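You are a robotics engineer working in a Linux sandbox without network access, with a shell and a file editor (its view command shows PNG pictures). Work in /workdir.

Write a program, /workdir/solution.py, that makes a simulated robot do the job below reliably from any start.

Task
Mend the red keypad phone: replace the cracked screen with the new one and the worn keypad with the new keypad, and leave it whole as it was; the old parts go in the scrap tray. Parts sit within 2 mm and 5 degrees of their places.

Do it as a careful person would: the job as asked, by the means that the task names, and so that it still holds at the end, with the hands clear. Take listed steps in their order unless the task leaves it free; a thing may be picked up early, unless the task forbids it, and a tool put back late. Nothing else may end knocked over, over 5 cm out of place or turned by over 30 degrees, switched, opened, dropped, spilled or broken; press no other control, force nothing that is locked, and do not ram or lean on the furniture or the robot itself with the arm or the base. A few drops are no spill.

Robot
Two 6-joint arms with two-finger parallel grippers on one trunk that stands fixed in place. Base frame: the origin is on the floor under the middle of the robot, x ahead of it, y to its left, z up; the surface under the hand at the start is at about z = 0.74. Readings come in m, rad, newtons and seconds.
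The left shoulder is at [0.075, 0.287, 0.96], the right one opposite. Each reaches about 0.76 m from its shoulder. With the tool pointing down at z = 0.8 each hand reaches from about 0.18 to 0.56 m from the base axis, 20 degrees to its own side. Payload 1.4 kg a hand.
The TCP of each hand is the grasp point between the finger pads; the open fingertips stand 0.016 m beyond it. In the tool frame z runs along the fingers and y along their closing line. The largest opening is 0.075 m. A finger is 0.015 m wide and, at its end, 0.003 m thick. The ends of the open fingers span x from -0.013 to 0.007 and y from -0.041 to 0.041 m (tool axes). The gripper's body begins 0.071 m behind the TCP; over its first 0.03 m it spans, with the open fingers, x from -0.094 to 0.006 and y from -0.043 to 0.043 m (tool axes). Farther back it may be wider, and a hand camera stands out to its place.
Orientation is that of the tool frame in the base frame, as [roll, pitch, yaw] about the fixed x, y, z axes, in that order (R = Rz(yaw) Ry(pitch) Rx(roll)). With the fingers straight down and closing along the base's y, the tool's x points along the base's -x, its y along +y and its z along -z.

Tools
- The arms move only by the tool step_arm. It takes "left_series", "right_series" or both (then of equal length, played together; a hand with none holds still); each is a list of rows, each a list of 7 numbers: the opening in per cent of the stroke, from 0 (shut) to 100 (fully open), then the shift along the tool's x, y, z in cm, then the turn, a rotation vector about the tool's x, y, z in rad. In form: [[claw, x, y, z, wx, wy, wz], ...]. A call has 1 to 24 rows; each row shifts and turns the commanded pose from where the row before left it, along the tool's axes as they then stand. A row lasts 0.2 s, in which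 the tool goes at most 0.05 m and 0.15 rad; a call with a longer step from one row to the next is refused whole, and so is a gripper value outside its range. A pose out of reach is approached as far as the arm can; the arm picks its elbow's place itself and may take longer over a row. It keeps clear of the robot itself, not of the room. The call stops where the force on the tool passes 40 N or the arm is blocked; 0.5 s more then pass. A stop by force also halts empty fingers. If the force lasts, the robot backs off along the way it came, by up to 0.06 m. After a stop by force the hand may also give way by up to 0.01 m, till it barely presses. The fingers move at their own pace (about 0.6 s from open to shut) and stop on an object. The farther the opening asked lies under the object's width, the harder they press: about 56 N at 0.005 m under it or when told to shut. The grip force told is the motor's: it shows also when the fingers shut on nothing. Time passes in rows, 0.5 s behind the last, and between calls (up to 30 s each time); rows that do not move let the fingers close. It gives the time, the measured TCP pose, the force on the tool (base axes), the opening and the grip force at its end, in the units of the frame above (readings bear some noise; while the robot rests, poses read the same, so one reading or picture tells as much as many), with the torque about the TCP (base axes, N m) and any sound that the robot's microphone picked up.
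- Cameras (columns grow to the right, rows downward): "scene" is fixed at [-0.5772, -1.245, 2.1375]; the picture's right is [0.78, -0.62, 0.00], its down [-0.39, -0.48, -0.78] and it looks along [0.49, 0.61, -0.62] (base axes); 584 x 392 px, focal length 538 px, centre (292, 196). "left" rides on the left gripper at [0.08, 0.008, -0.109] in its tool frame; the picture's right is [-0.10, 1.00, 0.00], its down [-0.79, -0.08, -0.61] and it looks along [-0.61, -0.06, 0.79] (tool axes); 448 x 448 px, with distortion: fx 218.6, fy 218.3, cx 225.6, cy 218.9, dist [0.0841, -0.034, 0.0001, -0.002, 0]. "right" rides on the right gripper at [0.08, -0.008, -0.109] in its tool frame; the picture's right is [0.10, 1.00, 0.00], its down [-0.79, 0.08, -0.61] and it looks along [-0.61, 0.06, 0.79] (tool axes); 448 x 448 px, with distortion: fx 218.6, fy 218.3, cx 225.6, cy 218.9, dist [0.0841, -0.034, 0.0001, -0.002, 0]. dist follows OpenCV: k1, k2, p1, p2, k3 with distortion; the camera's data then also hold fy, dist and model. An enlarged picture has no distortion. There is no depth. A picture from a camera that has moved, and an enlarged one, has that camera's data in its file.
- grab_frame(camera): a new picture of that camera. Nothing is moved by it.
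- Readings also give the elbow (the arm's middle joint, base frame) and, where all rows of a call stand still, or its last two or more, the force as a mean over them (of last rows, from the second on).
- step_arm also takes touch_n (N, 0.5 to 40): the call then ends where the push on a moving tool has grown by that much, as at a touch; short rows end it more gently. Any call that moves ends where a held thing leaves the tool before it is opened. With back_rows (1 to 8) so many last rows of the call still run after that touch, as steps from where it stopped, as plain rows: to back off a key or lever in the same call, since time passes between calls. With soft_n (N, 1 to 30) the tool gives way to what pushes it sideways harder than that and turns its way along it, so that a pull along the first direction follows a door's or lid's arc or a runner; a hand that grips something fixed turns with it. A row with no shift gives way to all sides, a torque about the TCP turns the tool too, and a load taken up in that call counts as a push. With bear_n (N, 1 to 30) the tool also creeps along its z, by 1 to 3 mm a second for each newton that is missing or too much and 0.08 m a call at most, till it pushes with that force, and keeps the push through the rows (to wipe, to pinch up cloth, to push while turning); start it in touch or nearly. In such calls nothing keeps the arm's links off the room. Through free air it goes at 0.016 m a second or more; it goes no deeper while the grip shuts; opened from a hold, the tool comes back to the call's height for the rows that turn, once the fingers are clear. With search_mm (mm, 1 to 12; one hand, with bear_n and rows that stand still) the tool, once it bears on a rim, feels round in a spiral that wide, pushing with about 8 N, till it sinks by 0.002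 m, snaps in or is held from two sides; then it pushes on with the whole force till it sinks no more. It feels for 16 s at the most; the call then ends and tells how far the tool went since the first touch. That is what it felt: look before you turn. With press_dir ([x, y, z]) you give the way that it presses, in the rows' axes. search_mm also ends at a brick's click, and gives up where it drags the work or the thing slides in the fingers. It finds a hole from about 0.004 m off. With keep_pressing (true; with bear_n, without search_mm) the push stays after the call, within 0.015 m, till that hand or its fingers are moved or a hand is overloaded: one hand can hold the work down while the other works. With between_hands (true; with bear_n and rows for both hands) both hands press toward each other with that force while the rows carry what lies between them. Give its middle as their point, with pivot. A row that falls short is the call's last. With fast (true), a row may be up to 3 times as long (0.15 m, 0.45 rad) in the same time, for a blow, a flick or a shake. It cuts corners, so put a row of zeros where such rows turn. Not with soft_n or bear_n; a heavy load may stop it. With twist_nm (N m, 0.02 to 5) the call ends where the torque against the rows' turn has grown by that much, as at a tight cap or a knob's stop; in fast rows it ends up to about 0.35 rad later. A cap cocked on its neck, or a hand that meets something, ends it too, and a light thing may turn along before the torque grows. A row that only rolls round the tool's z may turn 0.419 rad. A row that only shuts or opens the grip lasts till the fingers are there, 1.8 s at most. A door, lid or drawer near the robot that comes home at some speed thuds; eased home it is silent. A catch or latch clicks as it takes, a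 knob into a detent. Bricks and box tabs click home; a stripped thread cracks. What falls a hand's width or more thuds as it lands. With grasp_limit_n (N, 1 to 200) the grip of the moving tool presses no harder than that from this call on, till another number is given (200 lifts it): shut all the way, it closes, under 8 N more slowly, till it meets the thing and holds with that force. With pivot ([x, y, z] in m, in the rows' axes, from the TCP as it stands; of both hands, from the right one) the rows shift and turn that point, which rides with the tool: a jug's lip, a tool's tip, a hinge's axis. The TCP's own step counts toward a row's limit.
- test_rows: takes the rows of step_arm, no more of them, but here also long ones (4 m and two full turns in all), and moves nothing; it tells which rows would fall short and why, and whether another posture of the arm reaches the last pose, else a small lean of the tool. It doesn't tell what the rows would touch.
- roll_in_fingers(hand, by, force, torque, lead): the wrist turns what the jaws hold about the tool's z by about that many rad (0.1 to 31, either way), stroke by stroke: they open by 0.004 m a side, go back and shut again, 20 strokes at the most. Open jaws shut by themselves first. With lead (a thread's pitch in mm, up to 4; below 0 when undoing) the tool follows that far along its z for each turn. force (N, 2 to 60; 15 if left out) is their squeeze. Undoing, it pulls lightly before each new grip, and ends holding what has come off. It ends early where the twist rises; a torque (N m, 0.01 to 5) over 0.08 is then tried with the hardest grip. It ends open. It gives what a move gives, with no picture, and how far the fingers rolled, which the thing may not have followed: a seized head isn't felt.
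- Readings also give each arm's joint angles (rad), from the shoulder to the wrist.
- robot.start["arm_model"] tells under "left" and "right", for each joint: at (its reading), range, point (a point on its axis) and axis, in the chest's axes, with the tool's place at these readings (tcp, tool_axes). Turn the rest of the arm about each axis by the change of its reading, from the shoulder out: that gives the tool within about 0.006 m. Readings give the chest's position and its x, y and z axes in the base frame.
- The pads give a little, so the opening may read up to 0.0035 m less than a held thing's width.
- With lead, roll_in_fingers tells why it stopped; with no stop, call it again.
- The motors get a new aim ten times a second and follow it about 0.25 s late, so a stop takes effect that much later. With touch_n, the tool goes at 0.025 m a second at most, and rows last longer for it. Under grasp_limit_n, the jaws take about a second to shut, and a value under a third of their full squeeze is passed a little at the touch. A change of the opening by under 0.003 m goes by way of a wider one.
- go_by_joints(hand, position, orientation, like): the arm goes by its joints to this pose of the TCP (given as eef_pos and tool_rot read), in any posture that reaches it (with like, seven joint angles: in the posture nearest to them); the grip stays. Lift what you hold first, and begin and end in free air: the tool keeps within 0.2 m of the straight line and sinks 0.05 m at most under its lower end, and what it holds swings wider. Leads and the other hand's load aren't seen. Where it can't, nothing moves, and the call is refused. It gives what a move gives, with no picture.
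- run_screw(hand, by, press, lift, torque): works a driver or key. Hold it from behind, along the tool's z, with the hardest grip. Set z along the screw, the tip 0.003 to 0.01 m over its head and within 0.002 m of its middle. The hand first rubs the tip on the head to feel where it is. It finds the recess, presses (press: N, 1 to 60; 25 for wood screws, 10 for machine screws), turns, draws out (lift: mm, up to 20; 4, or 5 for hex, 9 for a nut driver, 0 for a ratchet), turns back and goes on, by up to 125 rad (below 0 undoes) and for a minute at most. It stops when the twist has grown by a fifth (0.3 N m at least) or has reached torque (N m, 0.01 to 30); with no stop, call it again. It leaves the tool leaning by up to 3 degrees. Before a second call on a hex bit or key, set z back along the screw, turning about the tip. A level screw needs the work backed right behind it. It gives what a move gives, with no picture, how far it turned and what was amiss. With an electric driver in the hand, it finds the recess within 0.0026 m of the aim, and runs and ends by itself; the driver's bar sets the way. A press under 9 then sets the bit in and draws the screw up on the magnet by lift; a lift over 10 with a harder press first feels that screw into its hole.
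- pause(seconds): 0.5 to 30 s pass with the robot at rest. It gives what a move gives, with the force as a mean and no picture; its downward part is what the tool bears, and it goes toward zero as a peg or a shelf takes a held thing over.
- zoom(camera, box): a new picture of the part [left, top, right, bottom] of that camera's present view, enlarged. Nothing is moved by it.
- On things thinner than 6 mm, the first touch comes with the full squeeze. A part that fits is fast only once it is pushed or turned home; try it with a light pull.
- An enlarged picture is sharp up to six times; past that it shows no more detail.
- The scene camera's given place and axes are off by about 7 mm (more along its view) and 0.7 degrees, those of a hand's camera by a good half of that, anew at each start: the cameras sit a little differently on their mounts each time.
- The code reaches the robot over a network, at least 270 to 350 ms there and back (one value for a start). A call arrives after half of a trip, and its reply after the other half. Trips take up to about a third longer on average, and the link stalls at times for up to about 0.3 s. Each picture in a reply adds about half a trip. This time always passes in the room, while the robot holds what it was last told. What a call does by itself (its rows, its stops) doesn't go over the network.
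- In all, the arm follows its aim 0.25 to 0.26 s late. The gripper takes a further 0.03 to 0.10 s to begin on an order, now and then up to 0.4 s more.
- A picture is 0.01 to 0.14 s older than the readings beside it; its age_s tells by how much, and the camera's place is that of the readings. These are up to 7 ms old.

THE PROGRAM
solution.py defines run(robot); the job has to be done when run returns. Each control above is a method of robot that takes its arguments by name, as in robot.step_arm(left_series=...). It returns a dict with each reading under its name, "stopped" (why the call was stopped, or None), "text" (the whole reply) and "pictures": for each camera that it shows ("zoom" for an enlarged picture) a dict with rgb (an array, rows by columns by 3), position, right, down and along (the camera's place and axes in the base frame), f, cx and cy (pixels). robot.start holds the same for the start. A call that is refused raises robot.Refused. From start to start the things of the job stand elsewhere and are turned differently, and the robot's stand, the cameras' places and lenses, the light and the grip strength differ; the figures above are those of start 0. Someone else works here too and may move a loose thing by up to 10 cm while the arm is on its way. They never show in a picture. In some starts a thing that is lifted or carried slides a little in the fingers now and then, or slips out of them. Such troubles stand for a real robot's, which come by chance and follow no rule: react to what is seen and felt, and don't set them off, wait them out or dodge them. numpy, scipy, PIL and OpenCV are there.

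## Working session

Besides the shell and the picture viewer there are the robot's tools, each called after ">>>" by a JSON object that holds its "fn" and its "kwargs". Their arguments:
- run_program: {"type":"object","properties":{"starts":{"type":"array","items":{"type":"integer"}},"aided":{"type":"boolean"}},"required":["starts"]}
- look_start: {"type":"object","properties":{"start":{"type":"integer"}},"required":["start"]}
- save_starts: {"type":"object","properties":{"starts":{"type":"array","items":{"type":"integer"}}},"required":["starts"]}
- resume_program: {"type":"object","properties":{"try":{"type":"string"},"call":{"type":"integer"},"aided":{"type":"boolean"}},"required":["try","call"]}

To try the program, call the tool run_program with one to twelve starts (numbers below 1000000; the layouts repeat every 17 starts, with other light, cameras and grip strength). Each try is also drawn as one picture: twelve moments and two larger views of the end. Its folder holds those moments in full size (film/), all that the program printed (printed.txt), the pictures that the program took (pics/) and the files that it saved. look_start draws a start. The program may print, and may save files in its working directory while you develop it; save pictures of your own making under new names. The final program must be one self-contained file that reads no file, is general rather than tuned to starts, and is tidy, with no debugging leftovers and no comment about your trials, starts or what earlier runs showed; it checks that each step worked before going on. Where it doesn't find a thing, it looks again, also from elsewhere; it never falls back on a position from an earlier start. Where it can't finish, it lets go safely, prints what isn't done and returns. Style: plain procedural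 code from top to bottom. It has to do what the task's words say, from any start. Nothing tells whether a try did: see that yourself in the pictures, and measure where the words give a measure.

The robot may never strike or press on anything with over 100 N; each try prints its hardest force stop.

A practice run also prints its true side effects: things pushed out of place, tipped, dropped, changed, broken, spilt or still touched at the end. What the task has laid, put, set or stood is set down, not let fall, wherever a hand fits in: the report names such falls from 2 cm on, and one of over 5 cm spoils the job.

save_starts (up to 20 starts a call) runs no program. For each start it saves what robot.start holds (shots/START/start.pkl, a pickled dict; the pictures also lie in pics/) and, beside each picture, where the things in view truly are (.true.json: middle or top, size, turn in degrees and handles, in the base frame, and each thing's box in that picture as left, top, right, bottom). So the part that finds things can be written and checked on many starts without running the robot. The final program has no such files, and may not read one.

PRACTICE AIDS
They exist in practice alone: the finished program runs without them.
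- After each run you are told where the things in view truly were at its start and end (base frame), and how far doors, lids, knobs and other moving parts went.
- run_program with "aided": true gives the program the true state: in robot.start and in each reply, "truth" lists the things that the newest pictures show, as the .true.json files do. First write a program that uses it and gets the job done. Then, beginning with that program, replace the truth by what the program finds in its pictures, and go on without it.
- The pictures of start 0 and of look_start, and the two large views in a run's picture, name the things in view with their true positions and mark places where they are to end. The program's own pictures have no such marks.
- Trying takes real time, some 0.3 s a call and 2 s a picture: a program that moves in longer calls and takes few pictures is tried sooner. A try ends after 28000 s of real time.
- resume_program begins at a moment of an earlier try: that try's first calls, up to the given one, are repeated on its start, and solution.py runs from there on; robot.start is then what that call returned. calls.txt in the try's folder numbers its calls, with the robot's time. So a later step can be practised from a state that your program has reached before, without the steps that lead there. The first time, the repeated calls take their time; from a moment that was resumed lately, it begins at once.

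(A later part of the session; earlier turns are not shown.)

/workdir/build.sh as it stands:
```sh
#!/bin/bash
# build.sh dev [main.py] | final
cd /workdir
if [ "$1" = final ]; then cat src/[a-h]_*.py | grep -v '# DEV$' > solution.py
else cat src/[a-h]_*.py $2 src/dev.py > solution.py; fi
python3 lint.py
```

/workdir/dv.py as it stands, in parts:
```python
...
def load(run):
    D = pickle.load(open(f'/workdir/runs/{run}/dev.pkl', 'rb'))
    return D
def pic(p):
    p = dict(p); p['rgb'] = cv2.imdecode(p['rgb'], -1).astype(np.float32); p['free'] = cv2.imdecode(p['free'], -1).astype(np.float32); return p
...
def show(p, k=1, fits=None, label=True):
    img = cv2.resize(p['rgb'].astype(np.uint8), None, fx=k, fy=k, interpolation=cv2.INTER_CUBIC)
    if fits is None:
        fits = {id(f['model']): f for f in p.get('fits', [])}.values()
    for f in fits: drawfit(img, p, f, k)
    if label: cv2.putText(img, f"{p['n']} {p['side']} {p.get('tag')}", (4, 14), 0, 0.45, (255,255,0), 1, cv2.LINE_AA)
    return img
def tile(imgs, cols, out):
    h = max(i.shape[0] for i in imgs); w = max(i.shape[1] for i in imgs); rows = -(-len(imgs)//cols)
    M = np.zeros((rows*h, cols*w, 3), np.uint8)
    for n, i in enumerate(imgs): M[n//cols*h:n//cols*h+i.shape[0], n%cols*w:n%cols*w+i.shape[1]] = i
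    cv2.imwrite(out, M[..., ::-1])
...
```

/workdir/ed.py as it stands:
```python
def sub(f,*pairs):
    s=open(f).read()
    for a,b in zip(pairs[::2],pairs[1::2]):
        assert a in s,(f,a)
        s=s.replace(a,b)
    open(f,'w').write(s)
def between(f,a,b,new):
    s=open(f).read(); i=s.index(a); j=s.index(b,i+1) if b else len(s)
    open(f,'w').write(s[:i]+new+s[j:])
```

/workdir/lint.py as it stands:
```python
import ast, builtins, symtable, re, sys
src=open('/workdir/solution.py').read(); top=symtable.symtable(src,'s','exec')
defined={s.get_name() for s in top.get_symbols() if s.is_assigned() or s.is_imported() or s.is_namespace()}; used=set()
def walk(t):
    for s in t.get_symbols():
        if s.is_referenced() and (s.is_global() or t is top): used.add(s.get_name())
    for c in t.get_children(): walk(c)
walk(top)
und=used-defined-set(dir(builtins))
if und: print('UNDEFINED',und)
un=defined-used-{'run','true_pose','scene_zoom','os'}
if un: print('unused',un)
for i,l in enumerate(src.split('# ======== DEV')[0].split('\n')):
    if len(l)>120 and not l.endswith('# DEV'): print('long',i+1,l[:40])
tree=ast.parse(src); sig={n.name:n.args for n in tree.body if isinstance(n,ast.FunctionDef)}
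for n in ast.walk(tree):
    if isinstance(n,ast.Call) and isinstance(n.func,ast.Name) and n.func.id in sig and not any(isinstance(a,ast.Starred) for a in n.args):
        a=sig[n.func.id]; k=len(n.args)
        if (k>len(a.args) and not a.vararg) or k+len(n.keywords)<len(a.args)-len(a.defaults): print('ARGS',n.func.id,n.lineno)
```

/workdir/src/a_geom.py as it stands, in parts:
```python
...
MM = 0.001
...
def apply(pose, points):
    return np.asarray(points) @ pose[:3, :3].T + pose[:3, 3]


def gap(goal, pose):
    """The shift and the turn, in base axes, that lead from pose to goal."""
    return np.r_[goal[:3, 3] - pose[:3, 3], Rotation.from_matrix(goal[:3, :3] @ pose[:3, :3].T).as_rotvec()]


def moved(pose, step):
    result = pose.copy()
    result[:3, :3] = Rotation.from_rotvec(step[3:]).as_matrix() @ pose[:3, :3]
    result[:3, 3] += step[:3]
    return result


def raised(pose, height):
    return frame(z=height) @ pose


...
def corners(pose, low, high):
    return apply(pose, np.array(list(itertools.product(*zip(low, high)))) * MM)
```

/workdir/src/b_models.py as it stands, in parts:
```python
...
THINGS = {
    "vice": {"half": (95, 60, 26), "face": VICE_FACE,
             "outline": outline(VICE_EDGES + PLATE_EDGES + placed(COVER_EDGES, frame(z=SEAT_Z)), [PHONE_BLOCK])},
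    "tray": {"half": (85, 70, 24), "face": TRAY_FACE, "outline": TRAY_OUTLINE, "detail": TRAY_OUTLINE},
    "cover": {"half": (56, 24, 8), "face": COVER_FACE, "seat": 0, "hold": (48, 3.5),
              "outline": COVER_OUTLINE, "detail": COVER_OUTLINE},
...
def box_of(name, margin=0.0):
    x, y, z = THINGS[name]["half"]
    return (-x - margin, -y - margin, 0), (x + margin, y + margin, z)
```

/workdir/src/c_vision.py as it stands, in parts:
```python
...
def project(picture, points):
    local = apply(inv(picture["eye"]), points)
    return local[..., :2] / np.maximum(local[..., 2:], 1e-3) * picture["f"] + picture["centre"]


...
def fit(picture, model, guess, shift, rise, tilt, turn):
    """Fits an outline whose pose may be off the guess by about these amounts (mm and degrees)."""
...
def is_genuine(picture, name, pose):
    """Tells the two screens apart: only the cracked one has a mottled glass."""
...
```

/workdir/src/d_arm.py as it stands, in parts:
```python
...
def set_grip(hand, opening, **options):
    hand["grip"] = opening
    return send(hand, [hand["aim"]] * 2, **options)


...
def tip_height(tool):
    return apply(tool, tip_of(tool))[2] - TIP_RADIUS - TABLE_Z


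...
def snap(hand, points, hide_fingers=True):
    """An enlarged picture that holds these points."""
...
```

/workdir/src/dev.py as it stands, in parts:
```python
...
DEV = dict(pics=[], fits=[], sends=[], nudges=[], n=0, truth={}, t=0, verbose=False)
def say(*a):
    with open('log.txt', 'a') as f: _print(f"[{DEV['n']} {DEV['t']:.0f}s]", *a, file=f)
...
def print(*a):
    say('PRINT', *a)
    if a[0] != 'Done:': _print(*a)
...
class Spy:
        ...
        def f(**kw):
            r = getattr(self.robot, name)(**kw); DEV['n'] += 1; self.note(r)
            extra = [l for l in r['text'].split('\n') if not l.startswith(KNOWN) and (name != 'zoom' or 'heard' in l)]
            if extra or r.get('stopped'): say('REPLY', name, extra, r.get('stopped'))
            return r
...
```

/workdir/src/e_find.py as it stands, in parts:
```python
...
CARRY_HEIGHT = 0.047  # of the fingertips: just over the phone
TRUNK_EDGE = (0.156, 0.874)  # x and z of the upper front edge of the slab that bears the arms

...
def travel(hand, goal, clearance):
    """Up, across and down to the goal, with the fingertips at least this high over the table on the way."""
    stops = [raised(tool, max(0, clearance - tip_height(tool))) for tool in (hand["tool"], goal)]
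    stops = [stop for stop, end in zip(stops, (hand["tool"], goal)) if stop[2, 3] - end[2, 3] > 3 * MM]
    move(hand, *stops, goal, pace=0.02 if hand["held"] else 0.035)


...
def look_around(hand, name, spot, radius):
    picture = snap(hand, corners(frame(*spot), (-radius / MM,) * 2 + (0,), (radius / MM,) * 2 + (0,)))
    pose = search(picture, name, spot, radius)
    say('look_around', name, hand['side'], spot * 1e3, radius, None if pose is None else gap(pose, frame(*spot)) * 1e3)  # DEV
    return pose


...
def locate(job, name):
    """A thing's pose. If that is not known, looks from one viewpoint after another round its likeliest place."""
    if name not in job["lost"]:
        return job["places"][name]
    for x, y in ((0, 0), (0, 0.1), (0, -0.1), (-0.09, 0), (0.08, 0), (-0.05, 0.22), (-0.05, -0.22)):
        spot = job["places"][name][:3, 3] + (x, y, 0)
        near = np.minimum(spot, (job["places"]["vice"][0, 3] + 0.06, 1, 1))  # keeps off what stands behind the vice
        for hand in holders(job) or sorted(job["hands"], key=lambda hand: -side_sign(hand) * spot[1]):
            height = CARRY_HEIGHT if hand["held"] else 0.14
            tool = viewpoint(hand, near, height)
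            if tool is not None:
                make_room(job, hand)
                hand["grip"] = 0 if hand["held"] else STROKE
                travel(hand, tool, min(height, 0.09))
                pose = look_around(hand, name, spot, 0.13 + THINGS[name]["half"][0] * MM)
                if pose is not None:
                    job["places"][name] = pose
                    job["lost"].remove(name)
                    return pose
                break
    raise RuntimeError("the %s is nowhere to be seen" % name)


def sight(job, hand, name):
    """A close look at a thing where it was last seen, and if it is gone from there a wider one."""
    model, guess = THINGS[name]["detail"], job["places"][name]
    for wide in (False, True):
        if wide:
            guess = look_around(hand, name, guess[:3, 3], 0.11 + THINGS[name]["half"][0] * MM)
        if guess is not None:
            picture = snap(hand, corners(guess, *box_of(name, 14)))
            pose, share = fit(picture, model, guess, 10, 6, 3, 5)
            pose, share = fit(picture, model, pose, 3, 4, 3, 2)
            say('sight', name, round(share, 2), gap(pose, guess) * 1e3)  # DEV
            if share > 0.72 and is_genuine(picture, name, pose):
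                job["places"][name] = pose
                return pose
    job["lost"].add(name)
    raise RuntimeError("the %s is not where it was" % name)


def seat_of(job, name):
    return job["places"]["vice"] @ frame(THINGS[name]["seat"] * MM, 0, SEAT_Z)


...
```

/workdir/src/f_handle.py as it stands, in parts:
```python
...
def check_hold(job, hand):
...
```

```bash
cd /workdir && ./pr 019_start43 70 84; ./pr 018_start10 0 20; cat > t40.py <<'EOF'
from dv import *
ims=[]
for run,ns in (('019_start43',(72,75,76,79)),('018_start10',(6,9,12)),('018_start29',(133,))):
    D=load(run)
    for p in D['pics']:
        if p['n'] in ns: ims.append(show(pic(p),0.9)); print(run,p['n'],[round(float(f['share']),2) for f in p.get('fits',[])])
tile(ims,4,'o.png')
EOF
python3 t40.py
```

```text
[72 137s] look_around new screen right [ 411.2 -119.9 740. ] 0.151 [ 85.6 3.9 4.7 -3.6 -41.6 -528. ]
[72 137s] choose new screen left 25 0
[75 148s] sight new screen 0.24 [ -9.6 -5.8 -0.7 -27. -1.3 -3.5]
[76 148s] look_around new screen left [ 496.8 -116.1 744.7] 0.131 None
[76 148s] PRINT Trying again: the new screen is not where it was
[81 167s] look_around new screen right [ 496.8 -116.1 744.7] 0.151 [ -2.1 -1.6 2.1 -0.3 -22.3 -527.1]
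[81 167s] choose new screen right 30 0
[83 174s] sight new screen 1.0 [ -2.2 -7.3 1.8 -24.5 32.4 7.1]
[83 174s] miss [ -1.4 -7.3 -26.5 -22.3 33.1 7.6]
[6 12s] look_around vice right [420. -1. 740.] 0.225 None
[9 21s] look_around vice left [420. 99. 740.] 0.225 None
[12 30s] look_around vice right [ 420. -101. 740.] 0.225 [-67.1 14.9 2.3 34.1 18.2 -7.5]
[14 34s] look_around vice right [352.9 -86.1 740. ] 0.12 [ 0.9 -0.6 -0.2 25.3 10. -9.2]
[17 44s] look_around vice left [354.7 -89.1 740. ] 0.12 [ -4.5 -17.9 7.9 -26.9 -25.4 -66.3]
[17 44s] PRINT Done: find the phone
[19 50s] look_around tray left [354.7 190.9 740. ] 0.21500000000000002 [ 11.8 12.1 -1.9 21.6 -1.1 -2618.6]
[19 50s] choose cover right 10 0
019_start43 72 [0.9, 0.92]
019_start43 75 [0.26, 0.24]
019_start43 76 [0.58, 0.55, 0.43, 0.42, 0.54, 0.55, 0.2, 0.2, 0.47, 0.46]
018_start10 6 [0.34, 0.34, 0.24, 0.24]
018_start10 9 [0.11, 0.11, 0.1, 0.1, 0.35, 0.35, 0.24, 0.24]
018_start10 12 [0.89, 0.89]
018_start29 133 [0.54, 0.54, 0.54, 0.54, 0.54]
```

View /workdir/o.png

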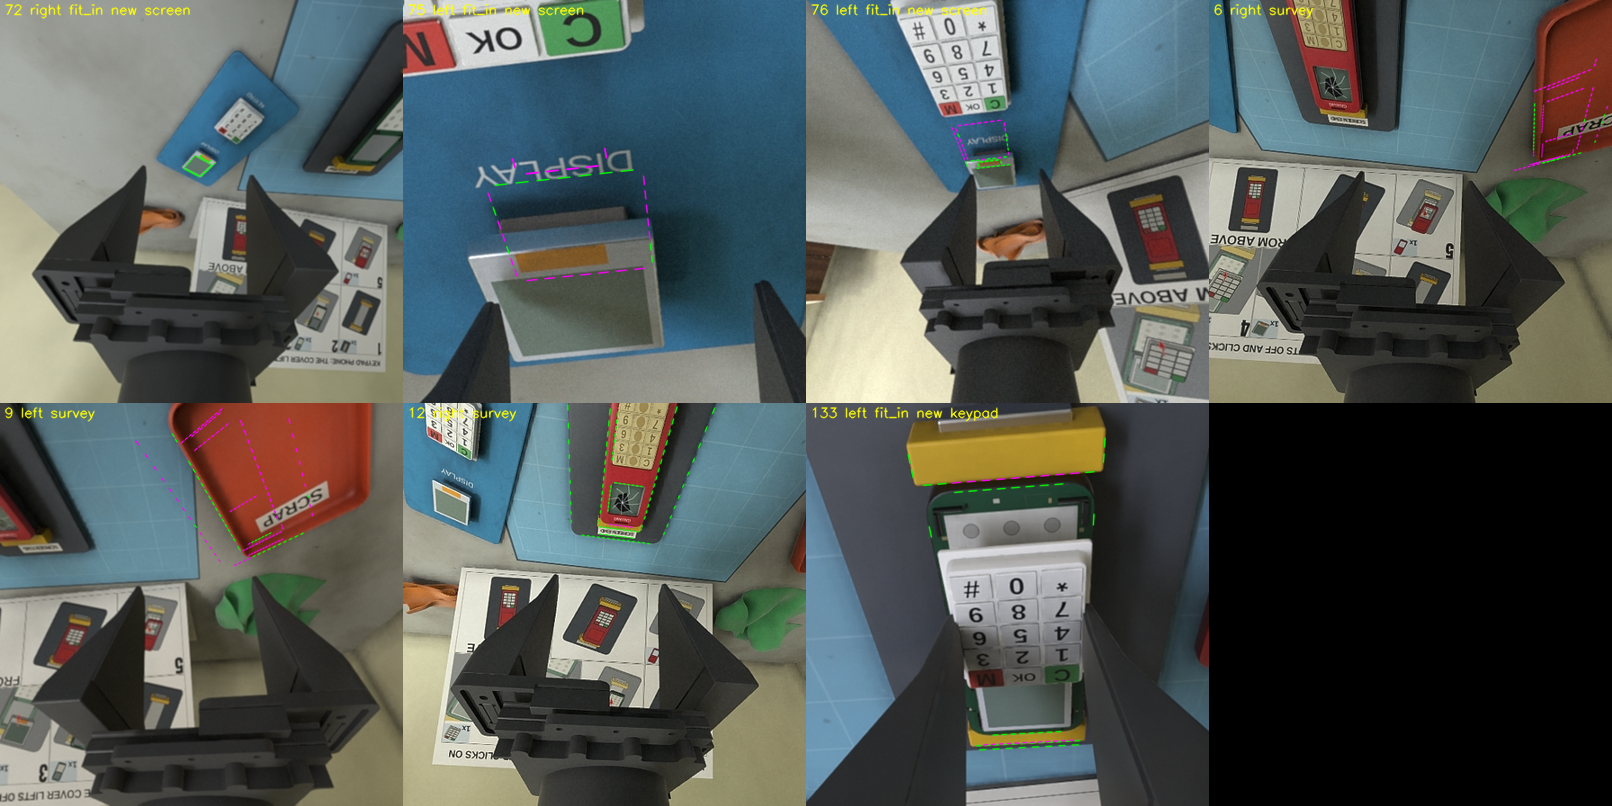

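```bash
cd /workdir && cat > e1.py <<'EOF'
from ed import *
between('src/e_find.py','def sight(','def seat_of(','''def sight(job, hand, name):
    """A close look at a thing where it was last seen, and if it is gone from there wider ones."""
    model, guess = THINGS[name]["detail"], job["places"][name]
    for shift, afresh in ((10, False), (28, False), (10, True)):
        if afresh:
            guess = look_around(hand, name, guess[:3, 3], 0.11 + THINGS[name]["half"][0] * MM)
        if guess is not None:
            picture = snap(hand, corners(guess, *box_of(name, shift + 4)))
            pose, share = fit(picture, model, guess, shift, 6, 3, 5)
            pose, share = fit(picture, model, pose, 3, 4, 3, 2)
            say('sight', name, round(share, 2), gap(pose, guess) * 1e3)  # DEV
            if share > 0.72 and is_genuine(picture, name, pose):
                job["places"][name] = pose
                return pose
    job["lost"].add(name)
    raise RuntimeError("the %s is not where it was" % name)


''')
sub('src/e_find.py','''    for x, y in ((0, 0), (0, 0.1), (0, -0.1), (-0.09, 0), (0.08, 0), (-0.05, 0.22), (-0.05, -0.22)):
''','''    for x, y in SEARCH_PATTERN:
''','''TRUNK_EDGE =''','''SEARCH_PATTERN = [(0, 0), (-0.08, 0), (0, 0.1), (0, -0.1), (0.08, 0)] + [(-0.05, y) for y in (0.22, -0.22, 0.45, -0.45)]
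TRUNK_EDGE =''')
EOF
python3 e1.py; cat > x3.py <<'EOF'

# ======== DEV ======== fault injection: let a part fall during its carry
_carry = carry
DROPPED = set()
def carry(job, hand, pose):
    tag = DEV['tag']; goal = pose @ inv(hand['load'])
    if tag not in DROPPED and norm(gap(goal, hand['tool'])[:2]) > 0.08:
        DROPPED.add(tag)
        rng = np.random.default_rng(int(abs(hand['angles']).sum() * 1e6))
        if rng.random() < 0.67:
            share = rng.uniform(0.0, 1.0)
            mid = moved(hand['tool'], gap(goal, hand['tool']) * share)
            travel(hand, raised(mid, max(0, CARRY_HEIGHT - tip_height(mid))), CARRY_HEIGHT)
            set_grip(hand, hand['opening'] + 0.006); set_grip(hand, 0)
            print('INJECT', tag, (apply(inv(job['places']['vice']), (hand['tool'] @ hand['load'])[:3, 3]) * 1e3).round().tolist())
            check_hold(job, hand)
    _carry(job, hand, pose)
EOF
./build.sh dev x3.py
```

```text
(no output)
```

>>> {"fn": "run_program", "kwargs": {"starts": [51,52,53,58,60,62], "aided": true}}

```text
start 51: the program ran to its end; ended at 309 s after 192 calls; force stops 7, the hardest at 44 N; side effects: none; picture: runs/020_start51/film.png
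truly, at the start (base frame, m): new screen middle [0.494, -0.19, 0.755], turned -90.0 degrees; new keypad middle [0.406, -0.189, 0.757], turned -90.0 degrees; keypad phone body middle [0.405, 0.01, 0.766], turned -90.0 degrees; red front cover middle [0.405, 0.01, 0.773], turned -90.0 degrees; cracked screen middle [0.431, 0.01, 0.772], turned -90.0 degrees; worn keypad middle [0.38, 0.01, 0.773], turned -90.0 degrees; mend scrap top [0.393, 0.292, 0.744], turned -67.0 degrees; scrap tray middle [0.393, 0.292, 0.752], turned -67.0 degrees; phone vice middle [0.405, 0.01, 0.753], turned -90.0 degrees; spares board middle [0.446, -0.189, 0.746], turned -90.0 degrees; green cloth middle [0.665, 0.338, 0.757], its own corners [[0.67, 0.446, 0.741], [0.706, 0.324, 0.748], [0.657, 0.285, 0.783], [0.586, 0.421, 0.741]], 35% lying open; leaflet middle [0.738, 0.004, 0.873], turned -92.0 degrees
truly, at the end (base frame, m): new screen middle [0.494, -0.19, 0.755], turned -90.0 degrees; new keypad middle [0.406, -0.189, 0.757], turned -90.0 degrees; keypad phone body middle [0.406, 0.008, 0.766], turned -90.0 degrees; red front cover middle [0.4, 0.059, 0.754], turned -90.0 degrees; cracked screen middle [0.432, 0.008, 0.772], turned -90.0 degrees; worn keypad middle [0.381, 0.008, 0.773], turned -90.0 degrees; mend scrap top [0.393, 0.292, 0.744], turned -67.0 degrees; scrap tray middle [0.393, 0.292, 0.752], turned -67.0 degrees; spares board middle [0.446, -0.189, 0.746], turned -90.0 degrees; phone vice middle [0.406, 0.008, 0.753], turned -90.0 degrees; orange cloth middle [0.669, -0.321, 0.757], its own corners [[0.651, -0.348, 0.741], [0.682, -0.411, 0.741], [0.689, -0.382, 0.767], [0.662, -0.335, 0.8]], 16% lying open; green cloth middle [0.665, 0.338, 0.757], its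 own corners [[0.67, 0.446, 0.741], [0.706, 0.324, 0.748], [0.657, 0.285, 0.783], [0.586, 0.421, 0.741]], 35% lying open
INJECT park cover [-3.0, 48.0, 43.0]
Trying again: the cover is not in the fingers
Trying again: the fingers do not get round the cover
Trying again: the cover has moved
Trying again: the cover has moved
Trying again: the cover has moved
Trying again: the fingers do not get round the cover
Trying again: the cover has moved
Trying again: the fingers do not get round the cover
Not done: take the cover off, scrap the worn keypad, scrap the cracked screen, fit the new screen, fit the new keypad, click the cover on

start 52: the program ran to its end; ended at 561 s after 351 calls; force stops 1, the hardest at 40 N; side effects: none; picture: runs/020_start52/film.png
truly, at the start (base frame, m): new screen middle [0.537, -0.276, 0.755], turned -102.0 degrees; new keypad middle [0.451, -0.258, 0.757], turned -102.0 degrees; keypad phone body middle [0.455, -0.04, 0.766], turned -90.0 degrees; red front cover middle [0.455, -0.04, 0.773], turned -90.0 degrees; cracked screen middle [0.48, -0.04, 0.772], turned -90.0 degrees; worn keypad middle [0.429, -0.04, 0.773], turned -90.0 degrees; mend scrap top [0.448, 0.254, 0.744], turned -81.0 degrees; spares board middle [0.49, -0.266, 0.746], turned -102.0 degrees; phone vice middle [0.455, -0.04, 0.753], turned -90.0 degrees; scrap tray middle [0.448, 0.254, 0.752], turned -81.0 degrees
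truly, at the end (base frame, m): new screen middle [0.481, -0.039, 0.772], turned -90.0 degrees; new keypad middle [0.431, -0.093, 0.754], turned -93.0 degrees; keypad phone body middle [0.456, -0.039, 0.766], turned -90.0 degrees; red front cover middle [0.44, 0.061, 0.744], turned -90.0 degrees; cracked screen middle [0.408, 0.248, 0.752], turned -81.0 degrees; worn keypad middle [0.413, 0.22, 0.748], turned -82.0 degrees; mend scrap top [0.449, 0.254, 0.744], turned -81.0 degrees; scrap tray middle [0.449, 0.254, 0.752], turned -81.0 degrees; spares board middle [0.49, -0.266, 0.746], turned -102.0 degrees; phone vice middle [0.456, -0.039, 0.753], turned -90.0 degrees
INJECT scrap worn keypad [-32.0, 267.0, 45.0]
Trying again: the worn keypad is not in the fingers
Trying again: the worn keypad has moved
INJECT fit_in new screen [58.0, -161.0, 45.0]
Trying again: the new screen is not in the fingers
INJECT fit_in new keypad [-26.0, -53.0, 43.0]
Trying again: the new keypad is not in the fingers
Trying again: the new keypad has moved
Trying again: the fingers do not get round the new keypad
Trying again: the new keypad has moved
Trying again: the fingers do not get round the new keypad
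Trying again: the new keypad has moved
Trying again: the new keypad has moved
Trying again: the fingers do not get round the new keypad
Not done: fit the new keypad, click the cover on

start 53: the program ran to its end; ended at 513 s after 201 calls; force stops 0; side effects: none; picture: runs/020_start53/film.png
truly, at the start (base frame, m): new screen middle [0.462, -0.196, 0.755], turned -59.0 degrees; new keypad middle [0.386, -0.242, 0.757], turned -59.0 degrees; keypad phone body middle [0.455, 0.01, 0.766], turned -90.0 degrees; red front cover middle [0.455, 0.01, 0.773], turned -90.0 degrees; cracked screen middle [0.481, 0.01, 0.772], turned -90.0 degrees; worn keypad middle [0.43, 0.01, 0.773], turned -90.0 degrees; mend scrap top [0.457, 0.285, 0.744], turned -81.0 degrees; phone vice middle [0.455, 0.01, 0.753], turned -90.0 degrees; spares board middle [0.421, -0.221, 0.746], turned -59.0 degrees; scrap tray middle [0.457, 0.285, 0.752], turned -81.0 degrees; leaflet middle [0.695, -0.007, 0.873], turned -88.0 degrees
truly, at the end (base frame, m): new screen middle [0.462, -0.196, 0.755], turned -59.0 degrees; new keypad middle [0.386, -0.242, 0.757], turned -59.0 degrees; keypad phone body middle [0.455, 0.01, 0.766], turned -90.0 degrees; red front cover middle [0.449, 0.045, 0.767], turned -89.0 degrees; cracked screen middle [0.481, 0.01, 0.772], turned -90.0 degrees; worn keypad middle [0.43, 0.01, 0.773], turned -90.0 degrees; mend scrap top [0.457, 0.285, 0.744], turned -81.0 degrees; spares board middle [0.421, -0.221, 0.746], turned -59.0 degrees; scrap tray middle [0.457, 0.285, 0.752], turned -81.0 degrees; phone vice middle [0.455, 0.01, 0.753], turned -90.0 degrees
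INJECT park cover [-2.0, 38.0, 41.0]
Trying again: the cover is not in the fingers
Trying again: the cover is nowhere to be seen
Trying again: the cover is nowhere to be seen
Trying again: the cover is nowhere to be seen
Trying again: the cover is nowhere to be seen
Trying again: the cover is nowhere to be seen
Trying again: the cover is nowhere to be seen
Trying again: the cover is nowhere to be seen
Not done: take the cover off, scrap the worn keypad, scrap the cracked screen, fit the new screen, fit the new keypad, click the cover on

start 58: the program ran to its end; ended at 871 s after 285 calls; force stops 2, the hardest at 40 N; side effects: none; picture: runs/020_start58/film.png
truly, at the start (base frame, m): new screen middle [0.443, -0.276, 0.755], turned -76.0 degrees; new keypad middle [0.358, -0.298, 0.757], turned -76.0 degrees; keypad phone body middle [0.455, -0.04, 0.766], turned -90.0 degrees; red front cover middle [0.455, -0.04, 0.773], turned -90.0 degrees; cracked screen middle [0.48, -0.04, 0.772], turned -90.0 degrees; worn keypad middle [0.429, -0.04, 0.773], turned -90.0 degrees; mend scrap top [0.454, 0.24, 0.744], turned -98.0 degrees; spares board middle [0.396, -0.288, 0.746], turned -76.0 degrees; phone vice middle [0.455, -0.04, 0.753], turned -90.0 degrees; scrap tray middle [0.454, 0.24, 0.752], turned -98.0 degrees
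truly, at the end (base frame, m): new screen middle [0.443, -0.276, 0.755], turned -76.0 degrees; new keypad middle [0.474, 0.24, 0.748], turned -98.0 degrees; keypad phone body middle [0.455, -0.04, 0.766], turned -90.0 degrees; red front cover middle [0.444, 0.059, 0.744], turned -90.0 degrees; cracked screen middle [0.426, 0.213, 0.747], turned 69.0 degrees; worn keypad middle [0.421, 0.099, 0.749], turned -87.0 degrees; mend scrap top [0.454, 0.24, 0.744], turned -98.0 degrees; spares board middle [0.397, -0.288, 0.746], turned -76.0 degrees; scrap tray middle [0.454, 0.24, 0.752], turned -98.0 degrees; phone vice middle [0.455, -0.04, 0.753], turned -90.0 degrees
INJECT scrap worn keypad [-29.0, 144.0, 42.0]
Trying again: the worn keypad is not in the fingers
Trying again: the worn keypad has moved
INJECT scrap cracked screen [-22.0, 221.0, 43.0]
Trying again: the cracked screen is not in the fingers
Trying again: the cracked screen is nowhere to be seen
Trying again: the cracked screen is nowhere to be seen
Trying again: the cracked screen is nowhere to be seen
Trying again: the cracked screen is nowhere to be seen
Trying again: the cracked screen is nowhere to be seen
Trying again: the cracked screen is nowhere to be seen
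Trying again: the cracked screen is nowhere to be seen
Not done: scrap the cracked screen, fit the new screen, fit the new keypad, click the cover on

start 60: the program ran to its end; ended at 442 s after 182 calls; force stops 0; side effects: none; picture: runs/020_start60/film.png
truly, at the start (base frame, m): new screen middle [0.491, -0.116, 0.755], turned -123.0 degrees; new keypad middle [0.417, -0.069, 0.757], turned -123.0 degrees; keypad phone body middle [0.405, 0.11, 0.766], turned -90.0 degrees; red front cover middle [0.405, 0.11, 0.773], turned -90.0 degrees; cracked screen middle [0.431, 0.11, 0.772], turned -90.0 degrees; worn keypad middle [0.38, 0.11, 0.773], turned -90.0 degrees; mend scrap top [0.398, 0.364, 0.744], turned -93.0 degrees; phone vice middle [0.405, 0.11, 0.753], turned -90.0 degrees; scrap tray middle [0.398, 0.364, 0.752], turned -93.0 degrees; spares board middle [0.45, -0.09, 0.746], turned -123.0 degrees
truly, at the end (base frame, m): new screen middle [0.491, -0.116, 0.755], turned -123.0 degrees; new keypad middle [0.417, -0.069, 0.757], turned -123.0 degrees; keypad phone body middle [0.405, 0.11, 0.766], turned -90.0 degrees; red front cover middle [0.398, 0.142, 0.767], turned -90.0 degrees; cracked screen middle [0.431, 0.11, 0.772], turned -90.0 degrees; worn keypad middle [0.38, 0.11, 0.773], turned -90.0 degrees; mend scrap top [0.398, 0.364, 0.744], turned -93.0 degrees; scrap tray middle [0.398, 0.364, 0.752], turned -93.0 degrees; phone vice middle [0.405, 0.11, 0.753], turned -90.0 degrees; spares board middle [0.45, -0.09, 0.746], turned -123.0 degrees; orange cloth middle [0.669, -0.221, 0.757], its own corners [[0.652, -0.248, 0.741], [0.682, -0.311, 0.741], [0.689, -0.282, 0.767], [0.662, -0.235, 0.8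]], 16% lying open; green cloth middle [0.665, 0.438, 0.757], its own corners [[0.67, 0.546, 0.741], [0.706, 0.424, 0.748], [0.657, 0.385, 0.783], [0.586, 0.521, 0.741]], 35% lying open
INJECT park cover [-2.0, 31.0, 42.0]
Trying again: the cover is not in the fingers
Trying again: the cover is nowhere to be seen
Trying again: the cover is nowhere to be seen
Trying again: the cover is nowhere to be seen
Trying again: the cover is nowhere to be seen
Trying again: the cover is nowhere to be seen
Trying again: the cover is nowhere to be seen
Trying again: the cover is nowhere to be seen
Not done: take the cover off, scrap the worn keypad, scrap the cracked screen, fit the new screen, fit the new keypad, click the cover on

start 62: the program ran to its end; ended at 338 s after 215 calls; force stops 15, the hardest at 46 N; side effects: mend vice was pushed out of place; picture: runs/020_start62/film.png
truly, at the start (base frame, m): new screen middle [0.492, -0.089, 0.755], turned -59.0 degrees; new keypad middle [0.417, -0.133, 0.757], turned -59.0 degrees; keypad phone body middle [0.455, 0.11, 0.766], turned -90.0 degrees; red front cover middle [0.455, 0.11, 0.773], turned -90.0 degrees; cracked screen middle [0.481, 0.11, 0.772], turned -90.0 degrees; worn keypad middle [0.43, 0.11, 0.773], turned -90.0 degrees; mend scrap top [0.441, 0.424, 0.744], turned -90.0 degrees; phone vice middle [0.455, 0.11, 0.753], turned -90.0 degrees; scrap tray middle [0.441, 0.424, 0.752], turned -90.0 degrees; spares board middle [0.451, -0.113, 0.746], turned -59.0 degrees
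truly, at the end (base frame, m): new screen middle [0.489, -0.115, 0.755], turned -66.0 degrees; new keypad middle [0.408, -0.153, 0.757], turned -66.0 degrees; keypad phone body middle [0.455, 0.004, 0.766], turned -85.0 degrees; red front cover middle [0.448, 0.049, 0.754], turned -89.0 degrees; cracked screen middle [0.48, 0.006, 0.772], turned -85.0 degrees; worn keypad middle [0.431, 0.003, 0.776], turned -127.0 degrees; mend scrap top [0.441, 0.424, 0.744], turned -90.0 degrees; scrap tray middle [0.441, 0.424, 0.752], turned -90.0 degrees; spares board middle [0.444, -0.138, 0.746], turned -66.0 degrees; phone vice middle [0.455, 0.004, 0.753], turned -85.0 degrees
INJECT park cover [-4.0, 45.0, 44.0]
Trying again: the cover is not in the fingers
Trying again: the fingers do not get round the cover
Trying again: the fingers do not get round the cover
Trying again: the fingers do not get round the cover
Trying again: the fingers do not get round the cover
Trying again: the fingers do not get round the cover
Trying again: the cover has moved
Trying again: the cover is not where it was
Not done: take the cover off, scrap the worn keypad, scrap the cracked screen, fit the new screen, fit the new keypad, click the cover on
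```

```bash
cd /workdir
cat > t40.py <<'EOF'
from dv import *
import re
ims=[]
for run in sorted(glob.glob('runs/'+sys.argv[1]+'*')):
    D=load(run[5:])
    for l in open(run+'/log.txt'):
        if 'INJECT' in l:
            n=int(l[1:].split()[0]); p=[p for p in D['pics'] if p['n']>n][0]
            name=' '.join(p['tag'].split()[1:]) or 'cover'; t=p['truth']['red front cover' if name=='cover' else name]
            q=pic(p); c=project(q,np.array(t['centre'])); k=2; img=show(q,k,[]); img=np.pad(img,((200,200),(200,200),(0,0))); x,y=int(c[0]*k)+200,int(c[1]*k)+200
            ims.append(img[y-190:y+190,x-190:x+190]); print(run[5:],p['n'],name,t['tilt'],[round(float(f['share']),2) for f in p.get('fits',[])][1::2])
tile(ims,5,'o.png')
EOF
python3 t40.py 020; grep -h heard runs/020*/log.txt | grep REPLY | grep -o "heard: [a-z, ]*" | sort | uniq -c
```

```text
020_start51 39 cover 0 [0.87]
020_start52 56 worn keypad 0 [0.39, 0.39, 0.39, 0.39, 0.53, 0.49, 0.3, 0.28, 0.38, 0.34]
020_start52 108 new screen 9 [0.95]
020_start52 175 new keypad 0 [0.97]
020_start53 35 cover 36 []
020_start58 52 worn keypad 12 [0.57, 0.44, 0.57, 0.44, 0.3, 0.33, 0.37, 0.37, 0.34, 0.4]
020_start58 133 cracked screen 178 [0.41, 0.4]
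020_start60 30 cover 36 []
020_start62 30 cover 0 [0.99]
      6 heard: pop
```

View /workdir/o.png

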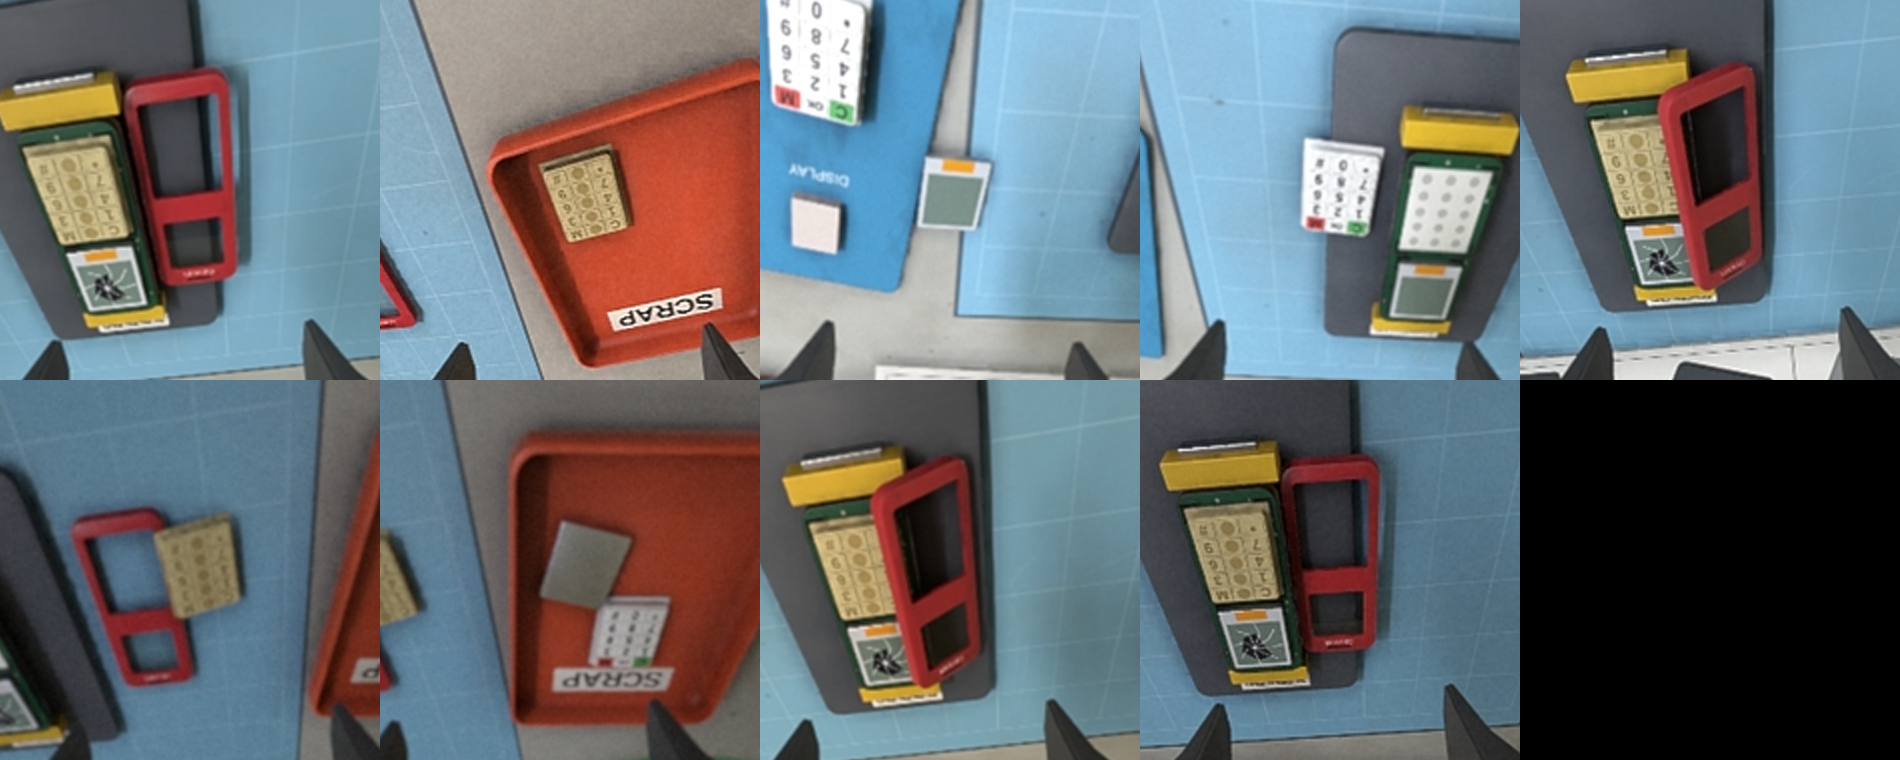

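```bash
cd /workdir && cat build.sh && wc -l src/*.py
```

```text
#!/bin/bash
# build.sh dev [main.py] | final
cd /workdir
if [ "$1" = final ]; then cat src/[a-h]_*.py | grep -v '# DEV$' > solution.py
else cat src/[a-h]_*.py $2 src/dev.py > solution.py; fi
python3 lint.py
   64 src/a_geom.py
  139 src/b_models.py
  199 src/c_vision.py
  262 src/d_arm.py
   63 src/dev.py
  187 src/e_find.py
  137 src/f_handle.py
  150 src/g_steps.py
   48 src/h_run.py
 1249 total
```

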